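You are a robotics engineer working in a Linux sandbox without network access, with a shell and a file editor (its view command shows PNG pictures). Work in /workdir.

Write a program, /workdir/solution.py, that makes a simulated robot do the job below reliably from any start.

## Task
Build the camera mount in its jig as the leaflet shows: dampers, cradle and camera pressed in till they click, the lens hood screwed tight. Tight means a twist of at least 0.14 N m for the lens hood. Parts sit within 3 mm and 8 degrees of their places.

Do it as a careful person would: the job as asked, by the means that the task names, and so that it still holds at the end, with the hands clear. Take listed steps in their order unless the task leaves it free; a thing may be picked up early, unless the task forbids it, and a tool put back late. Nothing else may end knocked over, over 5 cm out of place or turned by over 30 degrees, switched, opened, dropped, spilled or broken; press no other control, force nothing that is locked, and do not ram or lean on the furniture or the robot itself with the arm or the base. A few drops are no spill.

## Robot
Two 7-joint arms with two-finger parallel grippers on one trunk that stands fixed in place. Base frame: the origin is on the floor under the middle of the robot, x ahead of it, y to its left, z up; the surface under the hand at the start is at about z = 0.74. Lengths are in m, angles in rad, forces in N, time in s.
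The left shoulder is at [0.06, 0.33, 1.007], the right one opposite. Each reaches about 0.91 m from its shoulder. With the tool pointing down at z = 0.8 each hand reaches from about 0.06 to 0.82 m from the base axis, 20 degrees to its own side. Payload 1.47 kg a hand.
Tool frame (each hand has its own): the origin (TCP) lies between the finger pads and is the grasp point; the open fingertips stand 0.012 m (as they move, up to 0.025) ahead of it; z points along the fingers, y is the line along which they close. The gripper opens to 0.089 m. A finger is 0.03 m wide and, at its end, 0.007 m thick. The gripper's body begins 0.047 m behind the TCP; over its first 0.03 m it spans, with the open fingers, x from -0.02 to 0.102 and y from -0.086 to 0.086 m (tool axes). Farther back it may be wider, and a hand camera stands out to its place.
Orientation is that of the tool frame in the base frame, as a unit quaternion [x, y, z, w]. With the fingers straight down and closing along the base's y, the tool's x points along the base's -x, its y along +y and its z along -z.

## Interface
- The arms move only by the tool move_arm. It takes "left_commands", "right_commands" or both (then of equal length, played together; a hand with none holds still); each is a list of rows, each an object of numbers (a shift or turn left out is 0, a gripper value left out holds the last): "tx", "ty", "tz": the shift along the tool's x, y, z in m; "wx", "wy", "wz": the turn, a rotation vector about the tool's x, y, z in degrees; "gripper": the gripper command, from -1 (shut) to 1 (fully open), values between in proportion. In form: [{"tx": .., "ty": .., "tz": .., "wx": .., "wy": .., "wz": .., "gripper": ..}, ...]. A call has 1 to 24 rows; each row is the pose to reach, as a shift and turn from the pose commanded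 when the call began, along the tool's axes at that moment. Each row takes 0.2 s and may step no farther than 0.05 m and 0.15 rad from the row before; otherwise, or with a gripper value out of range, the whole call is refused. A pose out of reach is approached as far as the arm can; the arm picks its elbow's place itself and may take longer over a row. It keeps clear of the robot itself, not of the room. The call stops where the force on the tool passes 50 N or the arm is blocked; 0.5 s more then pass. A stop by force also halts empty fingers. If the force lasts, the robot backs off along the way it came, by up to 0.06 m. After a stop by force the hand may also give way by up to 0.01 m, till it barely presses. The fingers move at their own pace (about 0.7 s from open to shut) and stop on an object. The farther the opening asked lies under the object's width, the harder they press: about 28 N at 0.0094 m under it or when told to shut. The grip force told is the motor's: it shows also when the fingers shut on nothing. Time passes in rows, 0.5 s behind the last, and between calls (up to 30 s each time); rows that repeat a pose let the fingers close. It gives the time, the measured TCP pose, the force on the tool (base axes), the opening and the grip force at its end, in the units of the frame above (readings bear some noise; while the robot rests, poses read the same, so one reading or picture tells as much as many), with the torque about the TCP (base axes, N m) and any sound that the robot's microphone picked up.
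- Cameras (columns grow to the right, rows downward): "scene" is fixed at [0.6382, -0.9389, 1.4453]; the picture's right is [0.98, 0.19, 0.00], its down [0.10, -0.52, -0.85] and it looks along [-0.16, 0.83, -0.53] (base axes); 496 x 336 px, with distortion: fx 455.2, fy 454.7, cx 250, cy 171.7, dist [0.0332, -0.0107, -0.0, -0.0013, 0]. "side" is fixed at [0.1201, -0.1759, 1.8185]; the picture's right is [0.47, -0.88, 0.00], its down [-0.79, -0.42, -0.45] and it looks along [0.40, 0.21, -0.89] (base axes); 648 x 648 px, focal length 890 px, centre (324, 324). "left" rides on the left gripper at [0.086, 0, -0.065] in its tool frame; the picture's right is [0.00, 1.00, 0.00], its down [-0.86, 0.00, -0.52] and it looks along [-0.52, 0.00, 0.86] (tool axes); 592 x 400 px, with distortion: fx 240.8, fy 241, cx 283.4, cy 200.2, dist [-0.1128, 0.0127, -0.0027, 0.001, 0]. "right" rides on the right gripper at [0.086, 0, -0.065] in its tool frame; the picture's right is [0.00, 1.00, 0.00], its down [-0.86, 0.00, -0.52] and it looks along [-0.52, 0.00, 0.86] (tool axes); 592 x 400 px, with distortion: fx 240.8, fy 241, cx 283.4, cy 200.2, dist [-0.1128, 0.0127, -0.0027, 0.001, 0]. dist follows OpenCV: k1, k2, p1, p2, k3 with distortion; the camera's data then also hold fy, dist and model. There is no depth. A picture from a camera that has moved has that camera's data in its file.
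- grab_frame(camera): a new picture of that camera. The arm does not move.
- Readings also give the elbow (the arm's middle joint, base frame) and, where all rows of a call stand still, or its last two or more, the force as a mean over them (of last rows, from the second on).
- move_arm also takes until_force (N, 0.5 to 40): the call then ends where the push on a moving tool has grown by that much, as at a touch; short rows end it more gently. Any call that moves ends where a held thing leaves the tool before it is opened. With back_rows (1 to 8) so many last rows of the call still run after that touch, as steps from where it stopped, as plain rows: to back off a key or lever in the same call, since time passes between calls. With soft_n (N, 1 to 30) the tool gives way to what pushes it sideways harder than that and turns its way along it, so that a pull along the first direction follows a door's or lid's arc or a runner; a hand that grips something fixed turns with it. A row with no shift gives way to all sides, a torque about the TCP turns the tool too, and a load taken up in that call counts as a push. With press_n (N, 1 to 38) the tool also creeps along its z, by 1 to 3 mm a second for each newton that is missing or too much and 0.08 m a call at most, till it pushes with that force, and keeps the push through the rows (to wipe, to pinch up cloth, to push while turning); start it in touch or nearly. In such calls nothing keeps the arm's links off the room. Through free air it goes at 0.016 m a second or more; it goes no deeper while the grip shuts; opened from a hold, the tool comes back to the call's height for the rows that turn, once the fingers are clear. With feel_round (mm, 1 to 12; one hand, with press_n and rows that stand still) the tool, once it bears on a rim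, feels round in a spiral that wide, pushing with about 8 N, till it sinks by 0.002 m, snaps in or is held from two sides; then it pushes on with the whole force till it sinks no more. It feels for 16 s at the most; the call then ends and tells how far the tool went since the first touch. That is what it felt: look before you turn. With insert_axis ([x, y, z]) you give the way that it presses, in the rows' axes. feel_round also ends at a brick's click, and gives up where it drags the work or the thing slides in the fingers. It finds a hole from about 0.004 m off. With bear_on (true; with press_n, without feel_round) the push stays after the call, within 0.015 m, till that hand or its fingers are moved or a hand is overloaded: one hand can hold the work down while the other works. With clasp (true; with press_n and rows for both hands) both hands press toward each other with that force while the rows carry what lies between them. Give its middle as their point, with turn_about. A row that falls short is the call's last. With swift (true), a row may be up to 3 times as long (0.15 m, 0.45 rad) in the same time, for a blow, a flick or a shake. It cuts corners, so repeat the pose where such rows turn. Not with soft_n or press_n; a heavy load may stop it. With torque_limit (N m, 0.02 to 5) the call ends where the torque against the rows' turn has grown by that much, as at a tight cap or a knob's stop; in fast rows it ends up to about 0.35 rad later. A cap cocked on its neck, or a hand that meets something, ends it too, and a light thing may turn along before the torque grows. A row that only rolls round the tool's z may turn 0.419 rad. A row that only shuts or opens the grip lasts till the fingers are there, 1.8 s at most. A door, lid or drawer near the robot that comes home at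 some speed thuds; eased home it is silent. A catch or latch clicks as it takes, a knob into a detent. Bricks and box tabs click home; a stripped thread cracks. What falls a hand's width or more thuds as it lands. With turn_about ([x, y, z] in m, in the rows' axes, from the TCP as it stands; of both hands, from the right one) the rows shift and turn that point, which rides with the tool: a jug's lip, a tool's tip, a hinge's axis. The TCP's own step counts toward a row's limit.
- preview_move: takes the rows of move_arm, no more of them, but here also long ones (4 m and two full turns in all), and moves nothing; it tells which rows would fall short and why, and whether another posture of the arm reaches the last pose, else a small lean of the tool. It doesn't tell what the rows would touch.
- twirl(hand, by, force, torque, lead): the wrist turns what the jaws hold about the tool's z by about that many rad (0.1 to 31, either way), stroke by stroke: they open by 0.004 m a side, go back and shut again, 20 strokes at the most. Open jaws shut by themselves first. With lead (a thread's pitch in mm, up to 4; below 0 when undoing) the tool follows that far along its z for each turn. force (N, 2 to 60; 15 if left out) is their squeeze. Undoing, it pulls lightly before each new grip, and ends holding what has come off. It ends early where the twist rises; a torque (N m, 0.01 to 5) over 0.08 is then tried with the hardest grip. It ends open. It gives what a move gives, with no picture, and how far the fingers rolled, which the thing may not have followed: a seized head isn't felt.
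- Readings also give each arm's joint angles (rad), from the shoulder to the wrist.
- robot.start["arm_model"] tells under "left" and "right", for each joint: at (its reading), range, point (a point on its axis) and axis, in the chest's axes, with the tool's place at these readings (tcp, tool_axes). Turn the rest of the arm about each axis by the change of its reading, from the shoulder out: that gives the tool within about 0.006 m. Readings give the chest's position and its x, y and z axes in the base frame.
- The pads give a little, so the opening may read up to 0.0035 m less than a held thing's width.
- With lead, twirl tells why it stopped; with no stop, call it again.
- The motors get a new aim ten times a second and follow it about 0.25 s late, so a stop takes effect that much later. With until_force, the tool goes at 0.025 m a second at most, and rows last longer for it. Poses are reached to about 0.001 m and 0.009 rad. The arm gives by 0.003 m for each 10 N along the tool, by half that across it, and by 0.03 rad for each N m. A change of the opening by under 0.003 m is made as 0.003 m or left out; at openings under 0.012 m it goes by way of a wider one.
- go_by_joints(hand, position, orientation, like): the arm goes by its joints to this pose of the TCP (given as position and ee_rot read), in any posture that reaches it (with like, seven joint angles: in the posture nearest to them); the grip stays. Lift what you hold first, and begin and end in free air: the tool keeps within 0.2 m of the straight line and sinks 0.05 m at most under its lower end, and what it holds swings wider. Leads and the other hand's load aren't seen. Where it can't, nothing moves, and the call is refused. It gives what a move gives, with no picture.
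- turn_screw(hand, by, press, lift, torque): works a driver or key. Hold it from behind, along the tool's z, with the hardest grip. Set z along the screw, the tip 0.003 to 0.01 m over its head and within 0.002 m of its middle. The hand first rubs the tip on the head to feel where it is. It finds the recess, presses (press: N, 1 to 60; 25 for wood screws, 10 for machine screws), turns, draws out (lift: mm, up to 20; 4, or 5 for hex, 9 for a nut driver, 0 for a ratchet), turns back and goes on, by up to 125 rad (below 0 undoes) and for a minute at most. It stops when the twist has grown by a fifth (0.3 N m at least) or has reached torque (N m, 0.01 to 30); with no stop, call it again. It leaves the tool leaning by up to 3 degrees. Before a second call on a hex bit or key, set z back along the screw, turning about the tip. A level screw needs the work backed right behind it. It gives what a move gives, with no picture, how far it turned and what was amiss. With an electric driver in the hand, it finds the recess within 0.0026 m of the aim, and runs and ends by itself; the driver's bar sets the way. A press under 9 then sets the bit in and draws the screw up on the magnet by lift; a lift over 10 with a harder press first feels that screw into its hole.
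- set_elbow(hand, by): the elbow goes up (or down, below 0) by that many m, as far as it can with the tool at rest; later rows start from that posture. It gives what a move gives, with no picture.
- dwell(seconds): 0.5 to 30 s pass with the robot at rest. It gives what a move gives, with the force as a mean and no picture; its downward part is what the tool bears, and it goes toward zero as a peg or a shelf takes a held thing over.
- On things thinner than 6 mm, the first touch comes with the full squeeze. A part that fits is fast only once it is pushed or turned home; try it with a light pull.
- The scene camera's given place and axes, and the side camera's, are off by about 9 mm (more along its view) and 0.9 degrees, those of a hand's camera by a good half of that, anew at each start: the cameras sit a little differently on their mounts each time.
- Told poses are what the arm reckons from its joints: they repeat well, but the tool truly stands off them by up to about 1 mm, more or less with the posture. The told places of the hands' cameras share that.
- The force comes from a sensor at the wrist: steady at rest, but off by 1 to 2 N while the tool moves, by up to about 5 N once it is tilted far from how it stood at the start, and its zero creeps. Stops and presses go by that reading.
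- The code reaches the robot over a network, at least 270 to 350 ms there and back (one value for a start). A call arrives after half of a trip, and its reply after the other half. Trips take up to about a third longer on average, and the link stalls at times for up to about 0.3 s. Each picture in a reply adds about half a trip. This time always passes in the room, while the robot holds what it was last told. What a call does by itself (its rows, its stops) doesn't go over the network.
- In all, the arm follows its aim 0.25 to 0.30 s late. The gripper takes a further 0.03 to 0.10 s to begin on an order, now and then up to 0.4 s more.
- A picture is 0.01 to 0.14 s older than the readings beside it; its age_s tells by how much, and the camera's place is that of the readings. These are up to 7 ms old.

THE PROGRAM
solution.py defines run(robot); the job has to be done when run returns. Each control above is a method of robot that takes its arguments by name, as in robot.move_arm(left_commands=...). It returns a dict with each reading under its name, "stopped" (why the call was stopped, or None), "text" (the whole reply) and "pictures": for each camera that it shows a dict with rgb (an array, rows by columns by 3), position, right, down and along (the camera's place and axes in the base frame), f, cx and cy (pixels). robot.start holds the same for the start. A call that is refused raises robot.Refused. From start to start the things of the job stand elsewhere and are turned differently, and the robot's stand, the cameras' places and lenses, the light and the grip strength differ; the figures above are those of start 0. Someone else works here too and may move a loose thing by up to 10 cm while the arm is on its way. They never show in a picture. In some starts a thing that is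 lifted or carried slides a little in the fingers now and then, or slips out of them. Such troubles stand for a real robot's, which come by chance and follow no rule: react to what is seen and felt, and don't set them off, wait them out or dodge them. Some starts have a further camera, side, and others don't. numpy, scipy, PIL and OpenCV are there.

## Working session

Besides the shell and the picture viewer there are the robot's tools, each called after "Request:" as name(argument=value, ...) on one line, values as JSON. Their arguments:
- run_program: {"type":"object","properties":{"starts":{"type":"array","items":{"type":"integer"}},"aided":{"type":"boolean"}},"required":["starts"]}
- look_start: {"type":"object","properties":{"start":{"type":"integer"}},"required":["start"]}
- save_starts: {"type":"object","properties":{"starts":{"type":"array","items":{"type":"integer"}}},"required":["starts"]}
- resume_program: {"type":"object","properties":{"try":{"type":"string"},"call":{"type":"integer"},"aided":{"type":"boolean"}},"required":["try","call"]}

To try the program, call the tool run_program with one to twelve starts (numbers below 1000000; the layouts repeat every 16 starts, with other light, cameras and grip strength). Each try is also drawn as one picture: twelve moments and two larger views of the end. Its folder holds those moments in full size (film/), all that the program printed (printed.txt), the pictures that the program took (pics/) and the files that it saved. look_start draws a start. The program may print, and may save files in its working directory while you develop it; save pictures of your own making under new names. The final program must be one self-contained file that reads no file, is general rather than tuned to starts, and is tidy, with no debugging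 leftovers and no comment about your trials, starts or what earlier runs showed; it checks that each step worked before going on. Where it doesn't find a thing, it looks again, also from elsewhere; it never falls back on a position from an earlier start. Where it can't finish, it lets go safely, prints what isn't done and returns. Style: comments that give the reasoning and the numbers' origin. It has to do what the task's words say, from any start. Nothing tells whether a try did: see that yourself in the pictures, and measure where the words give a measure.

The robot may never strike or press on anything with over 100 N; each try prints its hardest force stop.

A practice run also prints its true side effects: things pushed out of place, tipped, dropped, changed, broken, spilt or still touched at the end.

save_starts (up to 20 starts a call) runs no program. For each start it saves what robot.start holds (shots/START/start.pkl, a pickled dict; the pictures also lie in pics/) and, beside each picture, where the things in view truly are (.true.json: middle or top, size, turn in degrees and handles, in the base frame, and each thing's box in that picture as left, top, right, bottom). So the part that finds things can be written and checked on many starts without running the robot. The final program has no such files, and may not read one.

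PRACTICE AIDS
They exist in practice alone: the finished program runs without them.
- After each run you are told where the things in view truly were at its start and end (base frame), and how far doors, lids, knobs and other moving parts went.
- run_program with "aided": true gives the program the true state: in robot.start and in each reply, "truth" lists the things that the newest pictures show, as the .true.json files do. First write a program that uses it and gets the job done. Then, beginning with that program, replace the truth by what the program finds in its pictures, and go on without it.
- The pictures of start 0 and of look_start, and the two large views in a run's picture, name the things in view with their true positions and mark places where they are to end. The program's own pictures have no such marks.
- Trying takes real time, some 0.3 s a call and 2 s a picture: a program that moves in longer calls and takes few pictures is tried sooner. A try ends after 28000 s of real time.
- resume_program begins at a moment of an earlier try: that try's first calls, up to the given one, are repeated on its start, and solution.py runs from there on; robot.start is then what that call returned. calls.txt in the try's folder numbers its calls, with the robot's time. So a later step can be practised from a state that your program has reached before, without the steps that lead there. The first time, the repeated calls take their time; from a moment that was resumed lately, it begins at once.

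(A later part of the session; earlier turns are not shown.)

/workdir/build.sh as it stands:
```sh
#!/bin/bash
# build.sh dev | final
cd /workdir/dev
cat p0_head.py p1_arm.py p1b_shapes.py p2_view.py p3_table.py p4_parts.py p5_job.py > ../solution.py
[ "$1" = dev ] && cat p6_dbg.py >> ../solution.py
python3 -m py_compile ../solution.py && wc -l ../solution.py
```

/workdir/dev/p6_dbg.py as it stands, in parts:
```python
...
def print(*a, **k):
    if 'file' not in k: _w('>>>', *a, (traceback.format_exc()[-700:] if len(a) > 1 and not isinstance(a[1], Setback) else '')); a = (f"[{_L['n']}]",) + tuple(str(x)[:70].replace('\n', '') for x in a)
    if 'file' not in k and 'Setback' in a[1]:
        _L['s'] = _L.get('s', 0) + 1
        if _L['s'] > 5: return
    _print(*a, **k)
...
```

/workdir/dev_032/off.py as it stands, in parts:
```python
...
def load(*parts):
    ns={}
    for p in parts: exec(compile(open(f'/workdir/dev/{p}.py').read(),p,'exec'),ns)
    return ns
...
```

```bash
cd /workdir; sed -n 200,380p runs/039_start4008/calls.txt | awk '{printf "%s:%s:%s ", $1,$2,substr($4,1,4)}'; echo; ls runs/039_start4008/pics/*.png | sed 's/.*\///' | tr '\n' ' ' | cut -c1-2500; echo; cat dev/pv.py | head -60; cat dev/p6_dbg.py
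```

```text
200:365.0:move 201:366.7:move 202:368.6:move 203:383.3:move 204:385.0:move 205:386.7:move 206:388.4:move 207:390.1:move 208:391.7:move 209:393.4:move 210:395.1:move 211:396.8:move 212:399.5:move 213:401.2:move 214:401.5:grab 215:403.2:move 216:403.7:grab 217:405.4:move 218:406.7:move 219:409.2:move 220:410.8:move 221:412.5:move 222:414.2:move 223:420.8:move 224:422.5:move 225:424.1:move 226:425.9:move 227:427.6:move 228:429.2:move 229:431.0:move 230:432.7:move 231:434.4:move 232:436.8:move 233:438.5:move 234:439.9:dwel 235:441.3:move 236:443.4:move 237:444.8:move 238:449.9:move 239:451.2:move 240:452.8:move 241:455.9:move 242:459.0:move 243:460.4:go_b 244:463.5:move 245:466.4:move 246:466.8:grab 247:468.9:move 248:469.1:grab 249:475.6:move 250:477.1:go_b 251:481.6:move 252:483.3:move 253:483.6:grab 254:485.6:move 255:485.9:grab 256:489.8:move 257:490.1:grab 258:492.2:move 259:492.7:grab 260:497.3:move 261:497.7:grab 262:499.8:move 263:500.2:grab 264:502.4:dwel 265:505.7:move 266:506.0:grab 267:508.1:move 268:508.4:grab 269:514.4:move 270:514.8:grab 271:517.0:move 272:517.3:grab 273:521.1:move 274:521.4:grab 275:523.7:move 276:524.1:grab 277:528.4:move 278:528.8:grab 279:531.0:move 280:531.4:grab 281:534.1:move 282:535.6:move 283:536.0:grab 284:537.6:move 285:538.9:move 286:542.1:move 287:542.4:grab 288:543.9:move 289:545.2:move 290:546.5:move 291:548.0:move 292:550.0:move 293:551.5:move 294:551.9:grab 295:553.8:move 296:554.1:grab 297:555.8:move 298:557.0:move 299:559.6:move 300:561.4:move 301:563.1:move 302:564.7:move 303:582.2:move 304:583.9:move 305:585.5:move 306:587.1:move 307:588.8:move 308:590.5:move 309:592.2:move 310:594.5:move 311:596.2:move 312:596.5:grab 313:598.2:move 314:598.6:grab 315:600.1:move 316:602.8:move 317:604.5:move 318:606.2:move 319:607.8:move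 320:609.5:move 321:611.1:move 322:612.8:move 323:614.6:move 324:616.4:move 325:618.7:move 326:620.4:move 327:620.7:grab 328:622.5:move 329:622.8:grab 330:624.3:move 331:627.2:move 332:628.8:move 333:630.5:move 334:632.2:move 335:633.9:move 336:635.5:move 337:637.2:move 338:638.9:move 339:641.2:move 340:642.8:move 341:644.2:dwel 342:645.6:move 343:648.8:move 344:651.0:move 345:655.9:move 346:658.0:move 347:659.5:move 348:662.6:move 349:665.7:move 350:666.9:go_b 351:670.5:move 352:673.5:move 353:674.7:move 354:675.0:grab 355:677.1:move 356:677.4:grab 357:681.7:dwel 358:685.3:move 359:688.2:move 360:689.9:go_b 361:694.9:move 362:696.8:move 363:697.2:grab 364:699.2:move 365:699.6:grab 366:709.7:move 367:711.4:move 368:711.7:grab 369:713.2:move 370:714.5:move 371:718.2:move 372:718.6:grab 373:720.0:move 374:723.0:move 375:727.5:move 376:728.8:move 377:731.8:move 378:733.5:move 379:733.9:grab 380:736.1:move 
000_left.png 000_right.png 000_scene.png 000_side.png 005_left.png 008_left.png 010_left.png 013_left.png 017_right.png 019_right.png 022_right.png 024_right.png 028_right.png 031_right.png 033_right.png 036_right.png 038_right.png 045_left.png 051_left.png 053_left.png 056_left.png 061_left.png 068_right.png 070_right.png 073_right.png 075_right.png 079_right.png 082_right.png 089_right.png 092_right.png 107_right.png 109_right.png 112_right.png 114_right.png 118_right.png 122_right.png 128_right.png 130_right.png 145_right.png 147_right.png 149_right.png 151_right.png 155_right.png 158_right.png 166_right.png 168_right.png 185_right.png 187_right.png 189_right.png 191_right.png 195_right.png 199_right.png 206_right.png 208_right.png 230_right.png 232_right.png 251_right.png 253_right.png 286_left.png 288_left.png 294_right.png 296_right.png 298_right.png 300_right.png 302_right.png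 304_right.png 308_right.png 310_right.png 312_right.png 314_right.png 316_right.png 318_right.png 320_right.png 323_right.png 326_right.png 330_right.png 337_right.png 339_right.png 357_right.png 359_right.png 372_right.png 375_right.png 401_left.png 403_left.png 411_right.png 413_right.png 416_right.png 420_right.png 428_right.png 430_right.png 432_right.png 434_right.png 439_left.png 441_left.png 443_left.png 445_left.png 447_left.png 450_left.png 452_left.png 454_left.png 457_left.png 461_left.png 466_left.png 468_left.png 485_left.png 487_left.png 503_left.png 506_left.png 534_right.png 536_right.png 538_right.png 540_right.png 542_right.png 544_right.png 546_right.png 548_right.png 551_right.png 555_right.png 563_right.png 565_right.png 580_right.png 582_right.png 598_right.png 600_right.png 629_left.png 631_left.png 633_left.png 635_left.png 637_left.png 639_left.png 641_left.png 643_left.png 646_left.png 649_left.png 654_left.png 657_left.png 674_left.png 676_left.png 696_left.png 698_left.png 724_left.png 726_left.png 732_right.png 734_right.png 736_right.png 738_right.png 740_right.png 742_right.png 747_left.png 750_left.png 761_right.png 763_right.png 773_right.png 775_right.png 790_right.png 793_right.png 808_right.png 810_right.png 836_left.png 838_left.png 844_right.png 846_right.png 848_right.png 851_right.png 853_right.png 855_right.png 858_right.png 861_right.png 867_right.png 869_right.png 884_right.png 886_right.png 900_right.png 902_right.png 926_right.png 928_right.png 930_right.png 933_right.png 935_right.png 937_right.png 939_right.png 941_right.png 944_r

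from rv import *
import json,os
def picviews(run):
    r=FakeRobot(int(run.split('start')[1])%16); r.Refused=KeyError; j=Job(r); V={}
    for f in sorted(glob.glob(f'/workdir/runs/{run}/pics/*.png')):
        n,cam=os.path.basename(f)[:-4].split('_')
        if cam not in SIDE or n=='000': continue
        p=json.load(open(f[:-3]+'json')); p['rgb']=cv2.imread(f)[...,::-1].copy(); a=j.arms[cam]
        v=View(p,a,camera_pose(p)@inv(a.told_mount)); v.raw=p['rgb']; V[int(n)]=v
        if len(V)>=LIMIT[0]: break
    return j,V
LIMIT=[999]


# ================================================================ DEV ONLY: logging by wrapping
import pickle, sys, time, traceback
np.set_printoptions(suppress=True, precision=1, linewidth=200)
_L = dict(views=[], truth=[], job=None, f=open("trace.txt", "w"), n=0, t=0)
def _w(*a): print(f"[{_L['n']:4d} {_L['t']:6.1f}]", *a, file=_L['f'], flush=True)
_TN = {"damper": "rubber damper", "cradle": "camera cradle", "camera": "mapping camera", "lens hood": "lens hood", "plate": "hanger plate"}
def _err(name, P):
    T = [t for t in _L['truth'] or [] if t['name'] == _TN[name]]
    s = f"{name} at {np.round(P[:3,3]*1e3,1)} tilt {angle(P[:3,2],UP):.1f}"
    if not T: return s
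    t = min(T, key=lambda t: np.linalg.norm(np.array(t['centre']) - P[:3, 3]))
    e = (P[:3, 3] - t['centre'] - (UP * .002 if name == 'plate' else 0)) * 1e3
    y = wrap(np.degrees(np.arctan2(P[1, 0], P[0, 0])) - t['yaw'], 180)
    return s + f" ERR {e} truetilt {t['tilt']}" + (f" yaw {y:.1f}" if name in ('cradle', 'camera', 'plate') else '')
def _wrap(cls, name, after=None, before=None):
    old = getattr(cls, name)
    def new(self, *a, **k):
        if before: before(self, *a, **k)
        r = old(self, *a, **k)
        if after: after(self, r, *a, **k)
        return r
    setattr(cls, name, new)
def _called(self, r, control, **k):
    _L['n'] += 1; _L['t'] = self.reply['time_s']
    who = '<'.join(f.name for f in traceback.extract_stack()[-3::-1] if f.name not in ('new', 'rows', 'run', '<module>', '_run', 'advance', 'attempt', '_run_code', '_run_module_as_main'))[:46]
    ex = {k: v for k, v in self.reply.items() if k in ('heard', 'fingers rolled', 'strokes') or 'short' in k}
    _w(f"   . {self.name[0]} {who} p{np.round(self.tool[:3,3]*1e3,1)} F{self.force} Tz{self.read('torque')[2]} g{self.gap*1e3:.1f} q3 {self.joints[2]:.2f} q7 {self.joints[6]:.2f}", ex or '', ('STOP ' + r[:110]) if r else '')
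_wrap(Arm, 'call', _called)
def _look(self):
    r = self.robot.grab_frame(camera=self.name); _L['n'] += 1
    pic = r["pictures"][self.name]; _L['truth'] = r.get('truth')
    tag = '<'.join(f.name for f in traceback.extract_stack()[-2::-1] if f.name not in ('new', 'run', '<module>', '_run', 'advance', 'attempt', '_run_code', '_run_module_as_main'))[:60]
    tool = camera_pose(pic) @ inv(self.told_mount); p = dict(pic); p['rgb'] = cv2.imencode('.png', pic['rgb'])[1]
    _L['views'].append(dict(tag=tag, cam=self.name, pic=p, tool=tool, gap=self.gap, truth=_L['truth'], mount=self.mount, plate=_L['job'].plate,
                            load=self.load and (self.load.kind.name, self.load.place)))
    _w(f"   view {len(_L['views'])-1} {tag}")
    return View(pic, self, tool)
Arm.look = _look
_fit = fit
def fit(layers, views, T, *a, **k):
    P, share = _fit(layers, views, T, *a, **k)
    who = traceback.extract_stack()[-2].name
    if who != 'best_fit':
        name = next((kd.name for kd in KINDS if kd.layers[0][1] is layers[0][1]), 'plate')
        _w(f"  fit {who} share {share:.2f} moved {(P[:3,3]-T[:3,3])*1e3} turn {np.degrees(rotvec(P[:3,:3]@T[:3,:3].T))}", _err(name, P) if who != 'get_bearings' else P[:3, 3] * 1e3)
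    return P, share
def _h(h): return h and f"{h.arm.name} {h.kind.name} grasp {h.kind.grasps.index(h.grasp) if h.grasp in h.kind.grasps else '?'} {h.grasp.use} cost {h.cost:.1f} roll {h.arm.roll(h.tool):.0f} lean {angle(h.tool[:3,2],-UP):.0f}"
_wrap(Bench, 'find', lambda s, P, kind: _w('FOUND', _err(kind.name, P)))
_wrap(Bench, 'take_stock', lambda s, r, *v: _w('STOCK level', round(s.table.level * 1e3, 1), {k.name: [np.round(p * 1e3).tolist() for p in l] for k, l in s.leads.items()}))
_wrap(Job, 'pick', before=lambda s, h: _w('PICK', _h(h)))
_wrap(Job, 'set_down', before=lambda s, h: _w('SETDOWN', _h(h), h and h.place[:3, 3] * 1e3))
_wrap(Job, 'hand_over', before=lambda s, a: _w('HANDOVER'))
_wrap(Job, 'insert', before=lambda s, a: _w('INSERT'))
_wrap(Job, 'screw', before=lambda s: _w('SCREW'))
def _depth(s, arm):
    P = arm.tool @ arm.load.place
    return min(((P[:3, 3] - (s.plate @ seat)[:3, 3]) * 1e3 for seat in arm.load.kind.seats), key=np.linalg.norm)
_wrap(Job, 'press', lambda s, r, arm, *u: _w('PRESSED', arm.load.kind.name, arm.clicked, round(r*1e3,1), _depth(s, arm)), lambda s, arm, *u: _w('CONTACT', arm.load.kind.name, _depth(s, arm)))
_print = print
def print(*a, **k):
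    if 'file' not in k: _w('>>>', *a, (traceback.format_exc()[-700:] if len(a) > 1 and not isinstance(a[1], Setback) else '')); a = (f"[{_L['n']}]",) + tuple(str(x)[:70].replace('\n', '') for x in a)
    if 'file' not in k and 'Setback' in a[1]:
        _L['s'] = _L.get('s', 0) + 1
        if _L['s'] > 5: return
    _print(*a, **k)
_wrap(Bench, '__init__', lambda s, r, robot: _L.update(job=s))
_run = run
def run(robot):
    t = time.process_time()
    try: _run(robot)
    except Exception: print(traceback.format_exc()[-900:].replace('\n', ' | ')[-150:]); _w(traceback.format_exc())
    finally:
        j = _L['job']
        pickle.dump(dict(log=_L['views'], things=[], plate=j.plate, leaflet=j.leaflet, level=j.table.level, loose=j.table.loose.astype(np.uint8)), open('log.pkl', 'wb'))
        print(f"sim {_L['t']:.0f} s, cpu {time.process_time()-t:.0f} s, {len(_L['views'])} views")
```

```bash
cd /workdir; mkdir -p tmp; cat > tmp/mont.py <<'E'
import sys,cv2,numpy as np,glob
run=sys.argv[1]; out=sys.argv[2]; ns=sys.argv[3:]
ims=[]
for n in ns:
    f=glob.glob(f'/workdir/runs/{run}/pics/{int(n):03d}_*.png')[0]
    im=cv2.imread(f); cv2.putText(im,n,(5,20),0,0.7,(0,255,255),2); ims.append(im)
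while len(ims)%3: ims.append(0*ims[0])
cv2.imwrite(out,np.vstack([np.hstack(ims[i:i+3]) for i in range(0,len(ims),3)]))
E
python tmp/mont.py 039_start4008 tmp/a.png 185 187 195 199 206 208 230 232 251; python tmp/mont.py 039_start4008 tmp/b.png 253 286 288 294 296 298 300 302 304; python tmp/mont.py 039_start4008 tmp/c.png 308 310 312 314 316 318 320 323 326
```

```text
(no output)
```

View /workdir/tmp/a.png

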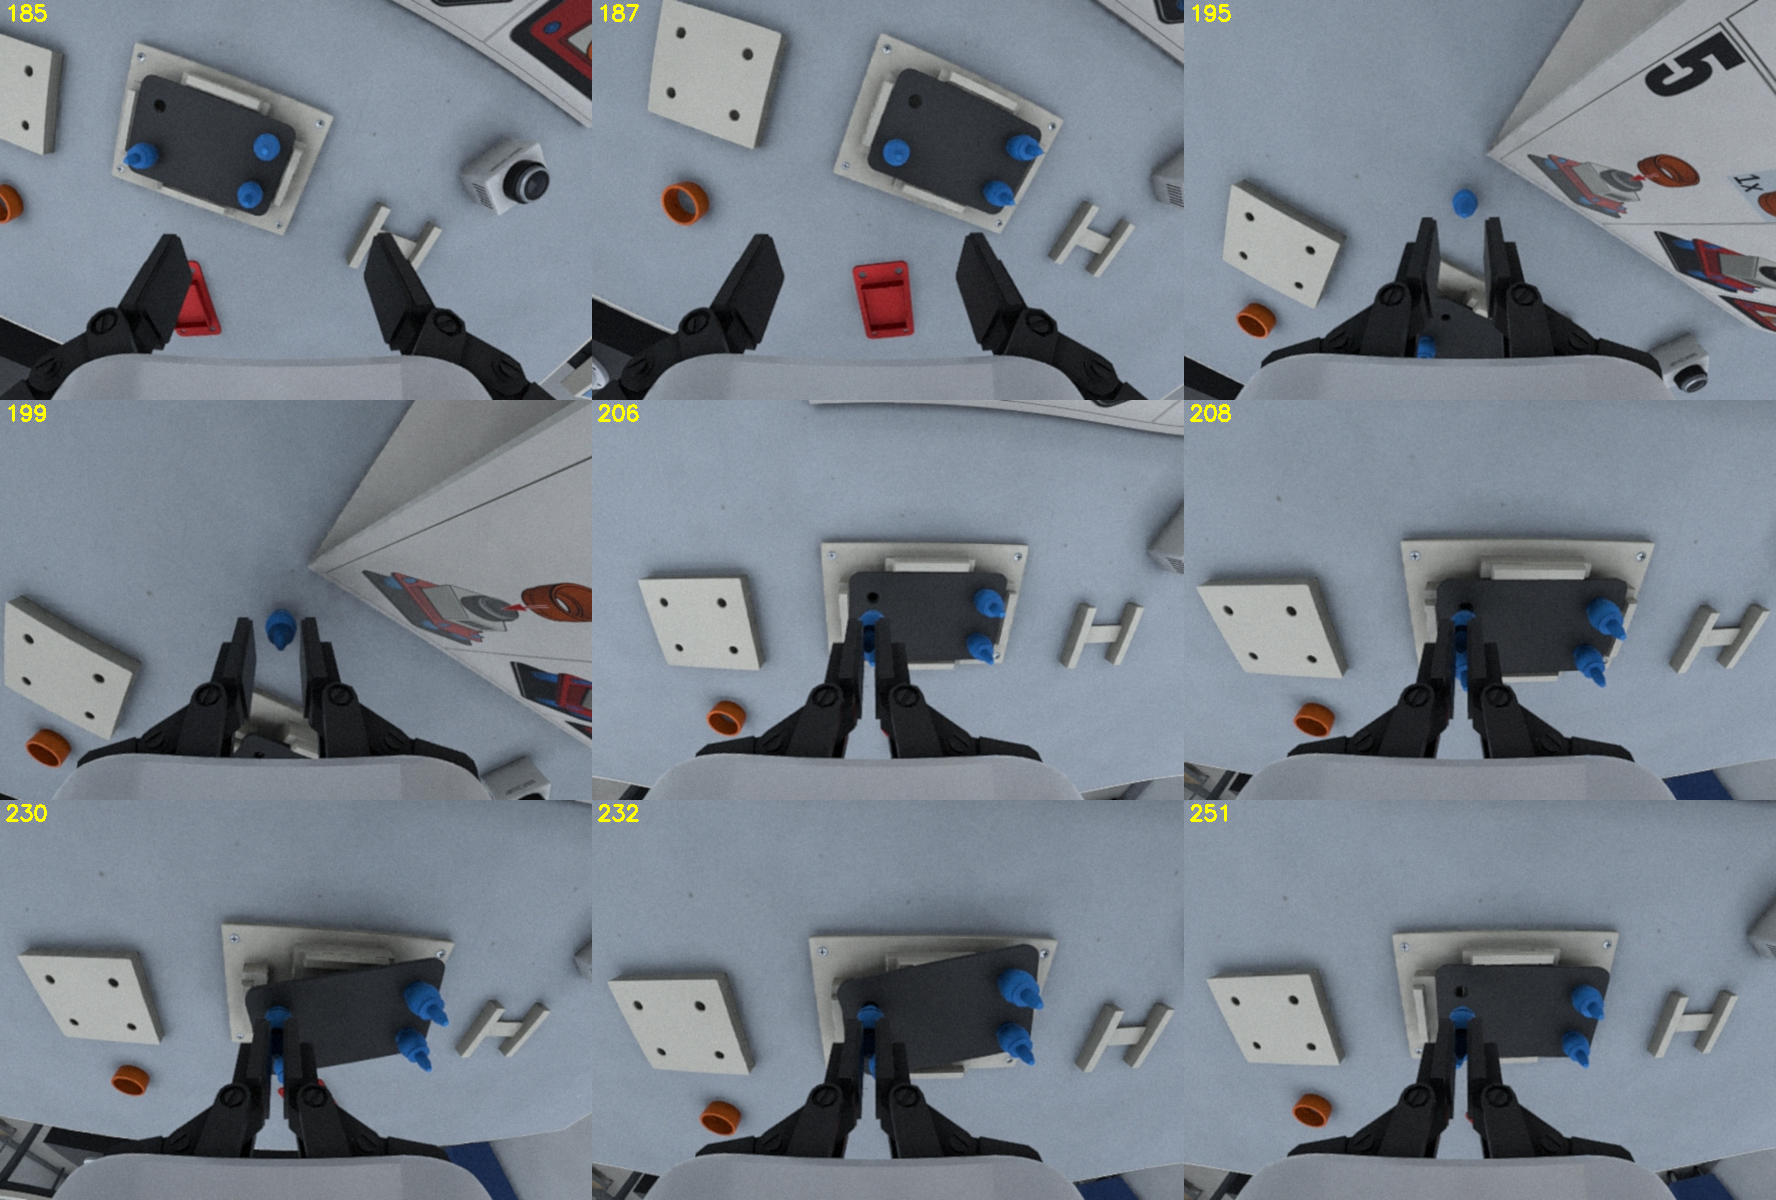

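View /workdir/tmp/b.png

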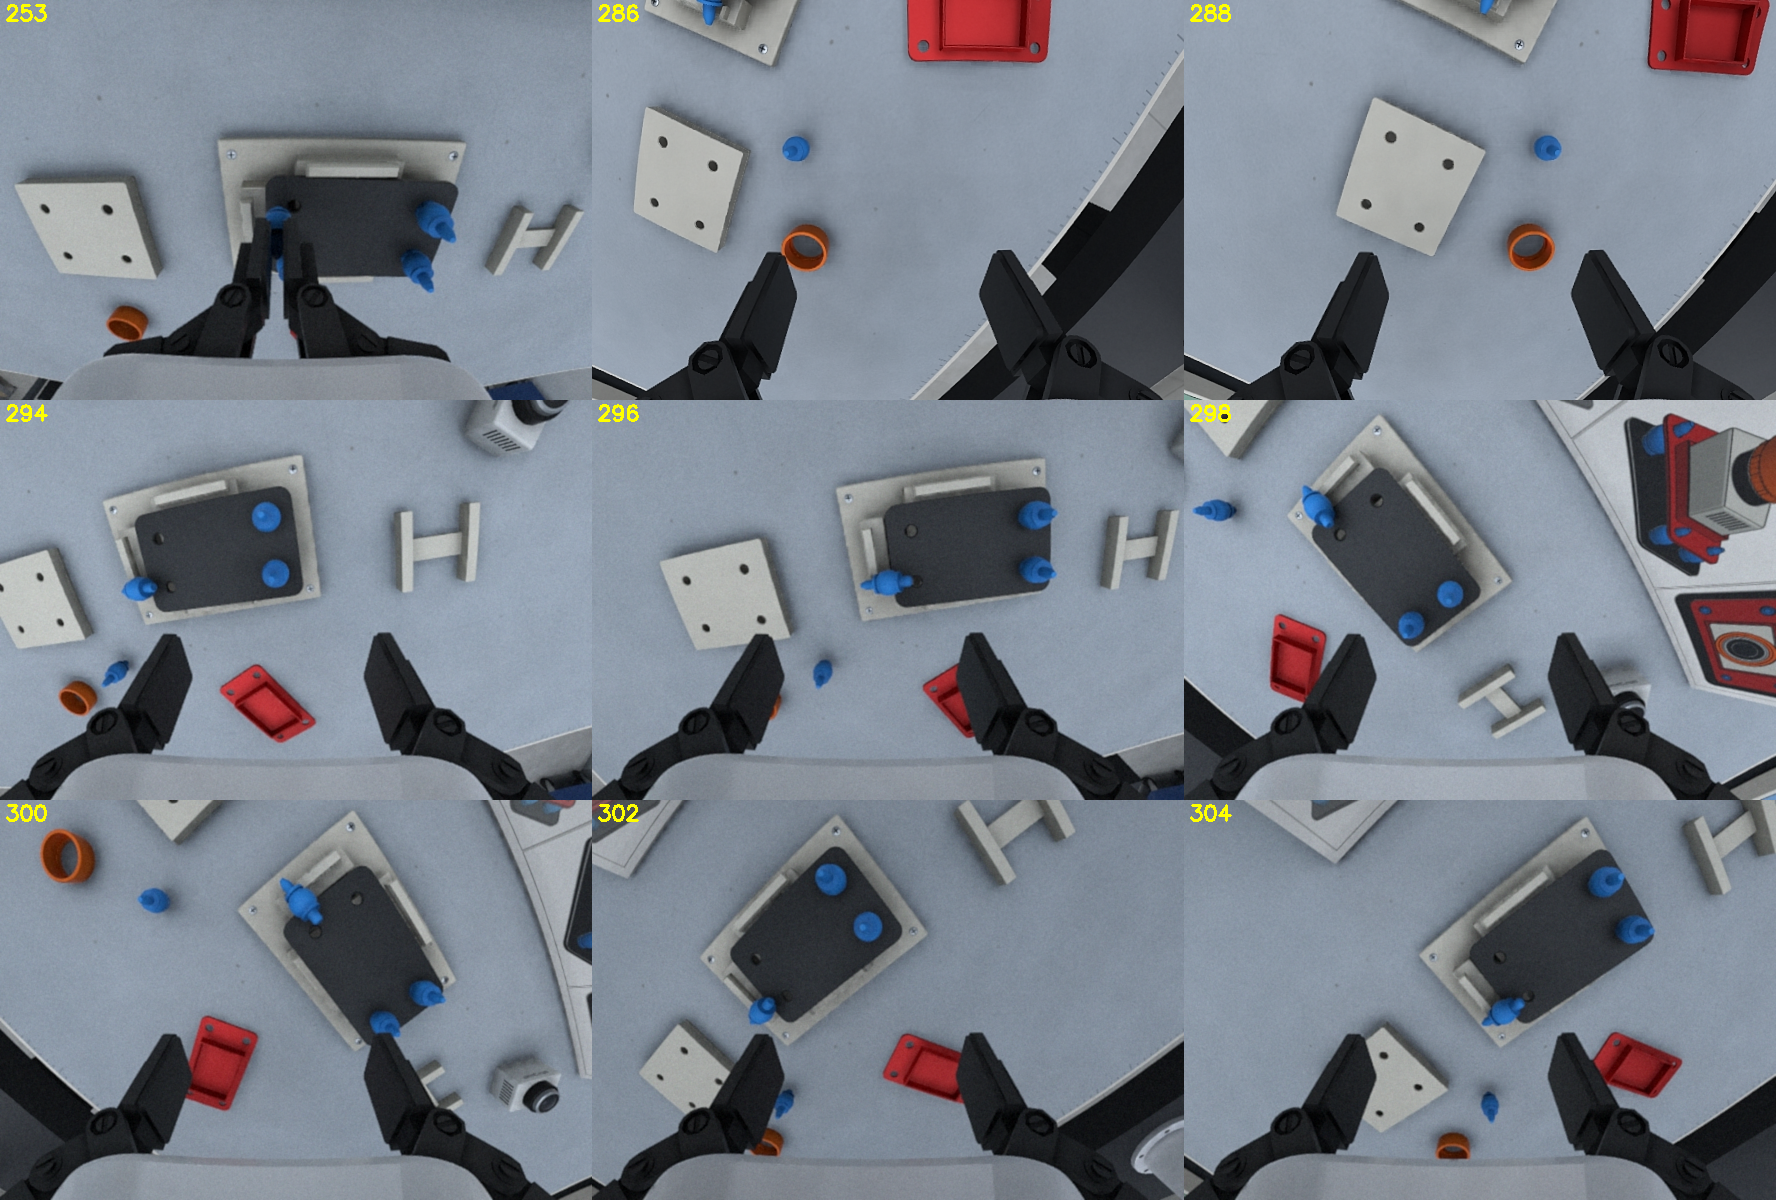

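```bash
cd /workdir; python - <<'E'
import cv2,numpy as np,glob,json
ims=[]
for n in (128,130,166,168,206,208,230,232,251,253):
    f=glob.glob(f'runs/039_start4008/pics/{n:03d}_*.png')[0]
    im=cv2.resize(cv2.imread(f)[160:340,220:340],None,fx=3,fy=3,interpolation=cv2.INTER_CUBIC); im=np.clip(im*1.6,0,255).astype(np.uint8); cv2.putText(im,str(n),(5,20),0,0.7,(0,255,255),2); ims.append(im)
    j=json.load(open(f[:-3]+'json')); print(n,np.round(j['position'],4),np.round(j['along'],3),np.round(j['right'],3))
cv2.imwrite('tmp/a.png',np.vstack([np.hstack(ims[:5]),np.hstack(ims[5:])]))
E
./build.sh dev
```

```text
128 [ 0.684  -0.0218  0.9173] [-0.448 -0.255 -0.857] [ 0.504 -0.864 -0.006]
130 [ 0.6821 -0.021   0.8936] [-0.432 -0.256 -0.864] [ 0.504 -0.864  0.004]
166 [ 0.6971 -0.1507  0.9165] [-0.517 -0.001 -0.856] [ 0.006 -1.    -0.002]
168 [ 0.6946 -0.1497  0.8922] [-0.506 -0.004 -0.863] [ 0.006 -1.     0.002]
206 [ 0.7166 -0.0634  0.9316] [-0.354 -0.008 -0.935] [ 0.012 -1.     0.004]
208 [ 0.7305 -0.0631  0.8897] [-0.484 -0.004 -0.875] [ 0.005 -1.     0.002]
230 [ 0.747  -0.0577  0.8974] [-0.602 -0.051 -0.797] [ 0.08  -0.997  0.003]
232 [ 0.7258 -0.0645  0.8953] [-0.464 -0.002 -0.886] [ 0.009 -1.    -0.002]
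251 [ 0.7245 -0.0732  0.9149] [-0.449 -0.012 -0.894] [-0.005 -1.     0.016]
253 [ 0.7247 -0.0632  0.895 ] [-0.446 -0.006 -0.895] [ 0.008 -1.     0.002]
1812 ../solution.py
```

View /workdir/tmp/a.png

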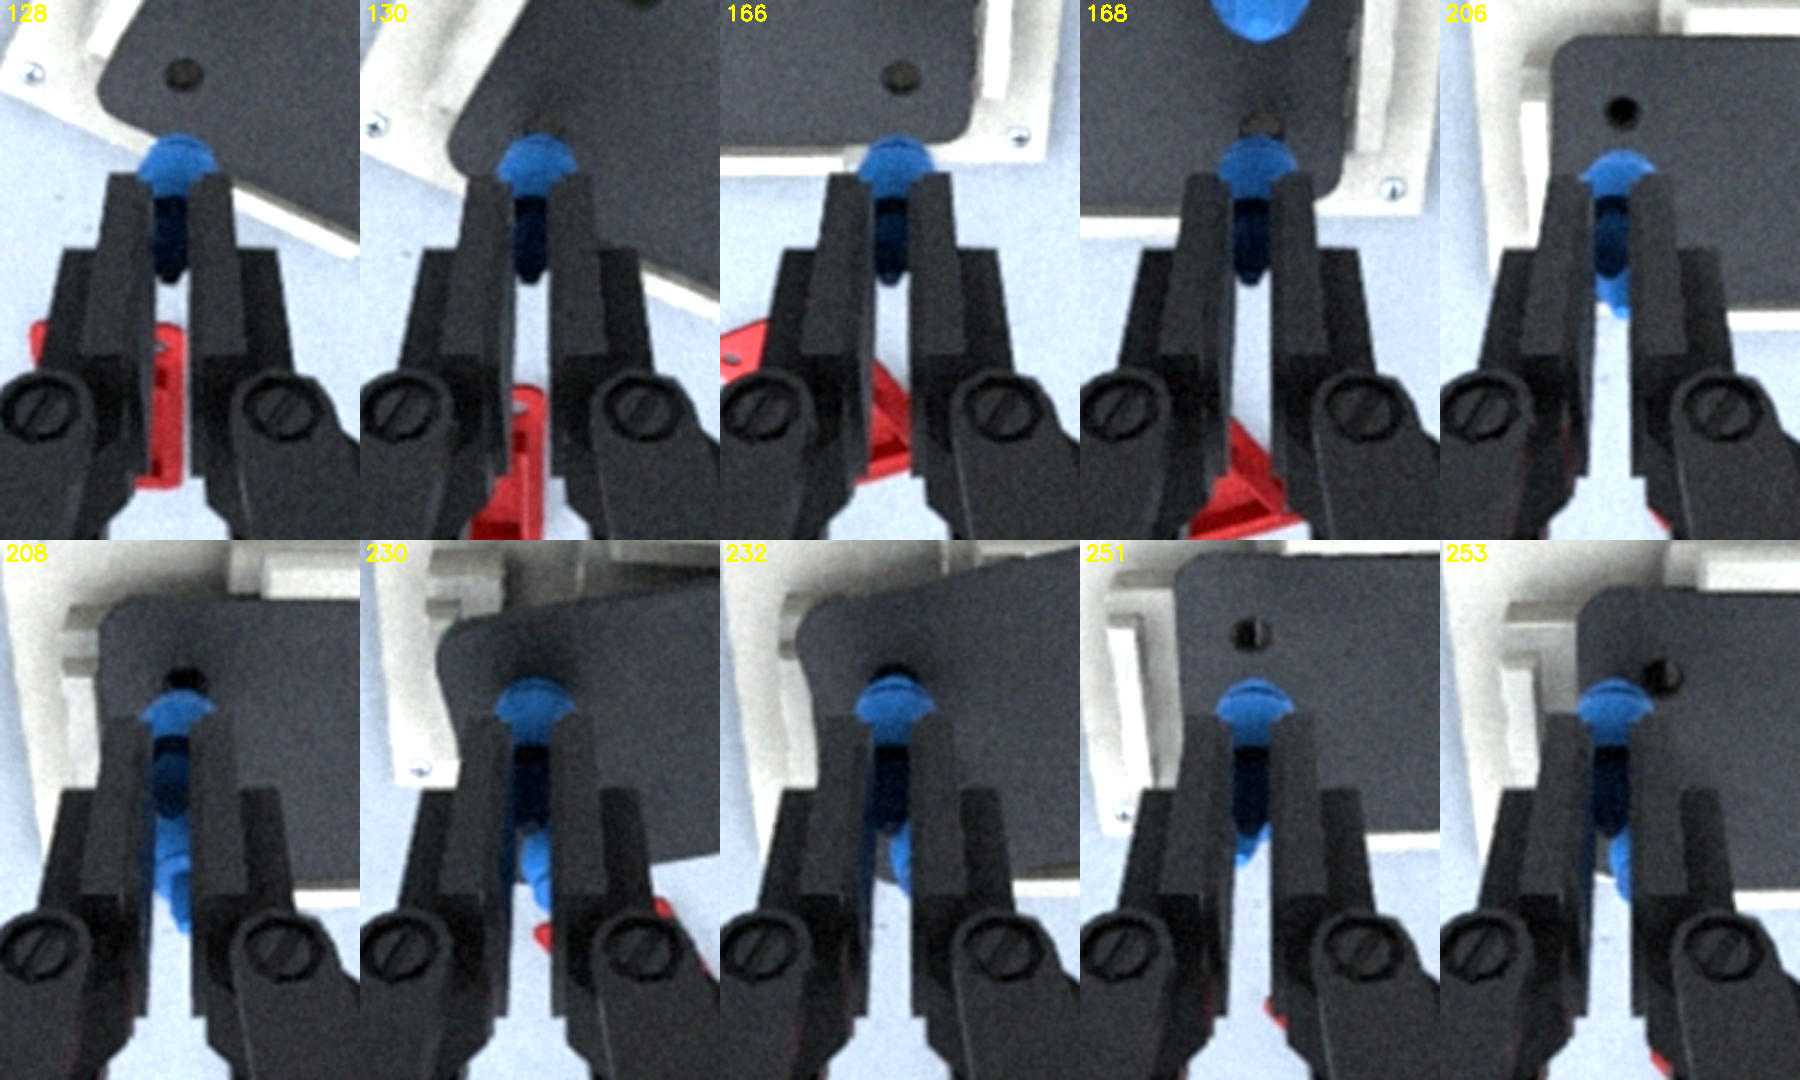

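Request:
run_program(starts=[4008], aided=true)

```text
start 4008: the program ran to its end; ended at 725 s after 366 calls; force stops 0; side effects: none; picture: runs/040_start4008/film.png
truly, at the start (base frame, m): rubber damper middle [0.736, -0.131, 0.76], turned 73.0 degrees; rubber damper middle [0.73, -0.195, 0.76], turned -127.0 degrees; rubber damper middle [0.725, -0.085, 0.76], turned 39.0 degrees; rubber damper middle [0.749, -0.026, 0.76], turned 48.0 degrees; camera cradle middle [0.45, -0.124, 0.747], turned -151.0 degrees; mapping camera middle [0.702, -0.36, 0.766], turned 149.0 degrees; lens hood middle [0.494, 0.102, 0.749], turned -147.0 degrees; damper holder middle [0.615, 0.095, 0.747], turned -90.0 degrees; hanger plate middle [0.63, -0.11, 0.764], turned -90.0 degrees; cradle rest middle [0.6, -0.3, 0.747], turned -90.0 degrees
truly, at the end (base frame, m): rubber damper middle [0.648, -0.153, 0.778], turned 18.0 degrees; rubber damper middle [0.612, -0.067, 0.778], turned -162.0 degrees; rubber damper middle [0.61, -0.153, 0.778], turned -2.0 degrees; rubber damper middle [0.65, -0.067, 0.778], turned 14.0 degrees; camera cradle middle [0.63, -0.11, 0.792], turned -91.0 degrees; mapping camera middle [0.63, -0.11, 0.814], turned -90.0 degrees; lens hood middle [0.63, -0.11, 0.844], turned -168.0 degrees
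[192] Setback: the cradle is not where it was
[199] Setback: no loose cradle was where it had been seen
[366] The camera mount is built.
[366] sim 724 s, cpu 29 s, 94 views
```

```bash
cd /workdir; ls dev; cat dev/rv.py | head -60; cat runs/039_start4008/pics/208_right.json; cat tr.sh
```

```text
cal.pkl
cal2.pkl
cal3.pkl
collect1.py
e1.py
e2.py
e3.py
ed.py
inhand.py
moves.py
off.py
p0_head.py
p1_arm.py
p1b_shapes.py
p2_view.py
p3_table.py
p4_parts.py
p5_job.py
p6_dbg.py
plansim.py
probe2.py
probe3.py
probe4.py
probe5.py
probe6.py
probe7.py
probe8.py
probe9.py
probe_lib.py
pv.py
rv.py
t1.py
t10.py
t11.py
t12.py
t13.py
t14.py
t15.py
t16.py
t17.py
t18.py
t19.py
t2.py
t20.py
t21.py
t22.py
t23.py
t3.py
t4.py
t5.py
t6.py
t7.py
t8.py
t9.py
vl.py
# replay views of a run
from off import *
import sys
ALL=('p0_head','p1_arm','p1b_shapes','p2_view','p3_table','p4_parts','p5_job')
ns=load(*ALL); globals().update(ns)
np.set_printoptions(suppress=True,precision=2,linewidth=200)
def views(run,which=None):
    d=pickle.load(open(f'/workdir/runs/{run}/log.pkl','rb')); arms={h:FakeArm(h) for h in('left','right')}; V={}
    for e in d['log']: arms[e['cam']].mount=e['mount']
    first=set()
    for i,e in enumerate(d['log']):
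        if which is not None and i not in which and e['cam'] in first: continue
        first.add(e['cam'])
        a=arms[e['cam']]; a.tool=e['tool']; a.gap=e['gap']; p=dict(e['pic']); p['rgb']=cv2.imdecode(p['rgb'],1)
        v=View(p,a,a.tool); v.tag=e['tag']; v.truth=e['truth']; v.raw=p['rgb']; v.plate=e['plate']; v.load=e['load']; V[i]=v
    return d,V
KN={k.name:k for k in KINDS}
def job_of(run,d,V):
    n=int(run.split('start')[1]); r=FakeRobot(n%16); r.Refused=KeyError; j=Job(r)
    j.plate=j.jig=d['plate']; j.leaflet=d['leaflet']; j.table.level=d['level']; j.update_table()
    for v in V.values(): j.arms[v.arm.name].mount=v.arm.mount
    return j
def hpic(t,c,n=50,k=5):
    i,j=cell_of(c); w=t.heights[i-n:i+n,j-n:j+n][::-1,::-1]
    im=cv2.applyColorMap(np.clip(w*4.5,0,255).astype(np.uint8),cv2.COLORMAP_JET)[...,::-1].copy(); im[w==0]=255
    return cv2.resize(im,None,fx=k,fy=k,interpolation=cv2.INTER_NEAREST)
{"position": [0.7305, -0.0631, 0.8897], "right": [0.0049, -1.0, 0.0017], "down": [-0.8748, -0.0034, 0.4845], "along": [-0.4845, -0.0039, -0.8748], "f": 240.8, "cx": 283.4, "cy": 200.2, "fy": 241.0, "dist": [-0.1128, 0.0127, -0.0027, 0.001, 0], "model": "radial", "age_s": 0.031}#!/bin/bash
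# tr.sh RUN FROM TO [all]
awk -v a=$2 -v b=$3 '{n=substr($0,2,4)+0} n>=a&&n<=b' runs/$1/trace.txt | { if [ "$4" = all ]; then cat; else grep -v '   \. '; fi; } | sed 's/<mount//; s/<insert//; s/look_from<//; s/STOP stopped in row/STOP/; s/^\[ *\([0-9]*\) *[0-9.]*\]/\1/; s/  */ /g; s/\[ /[/g' | cut -c1-${W:-175}
```

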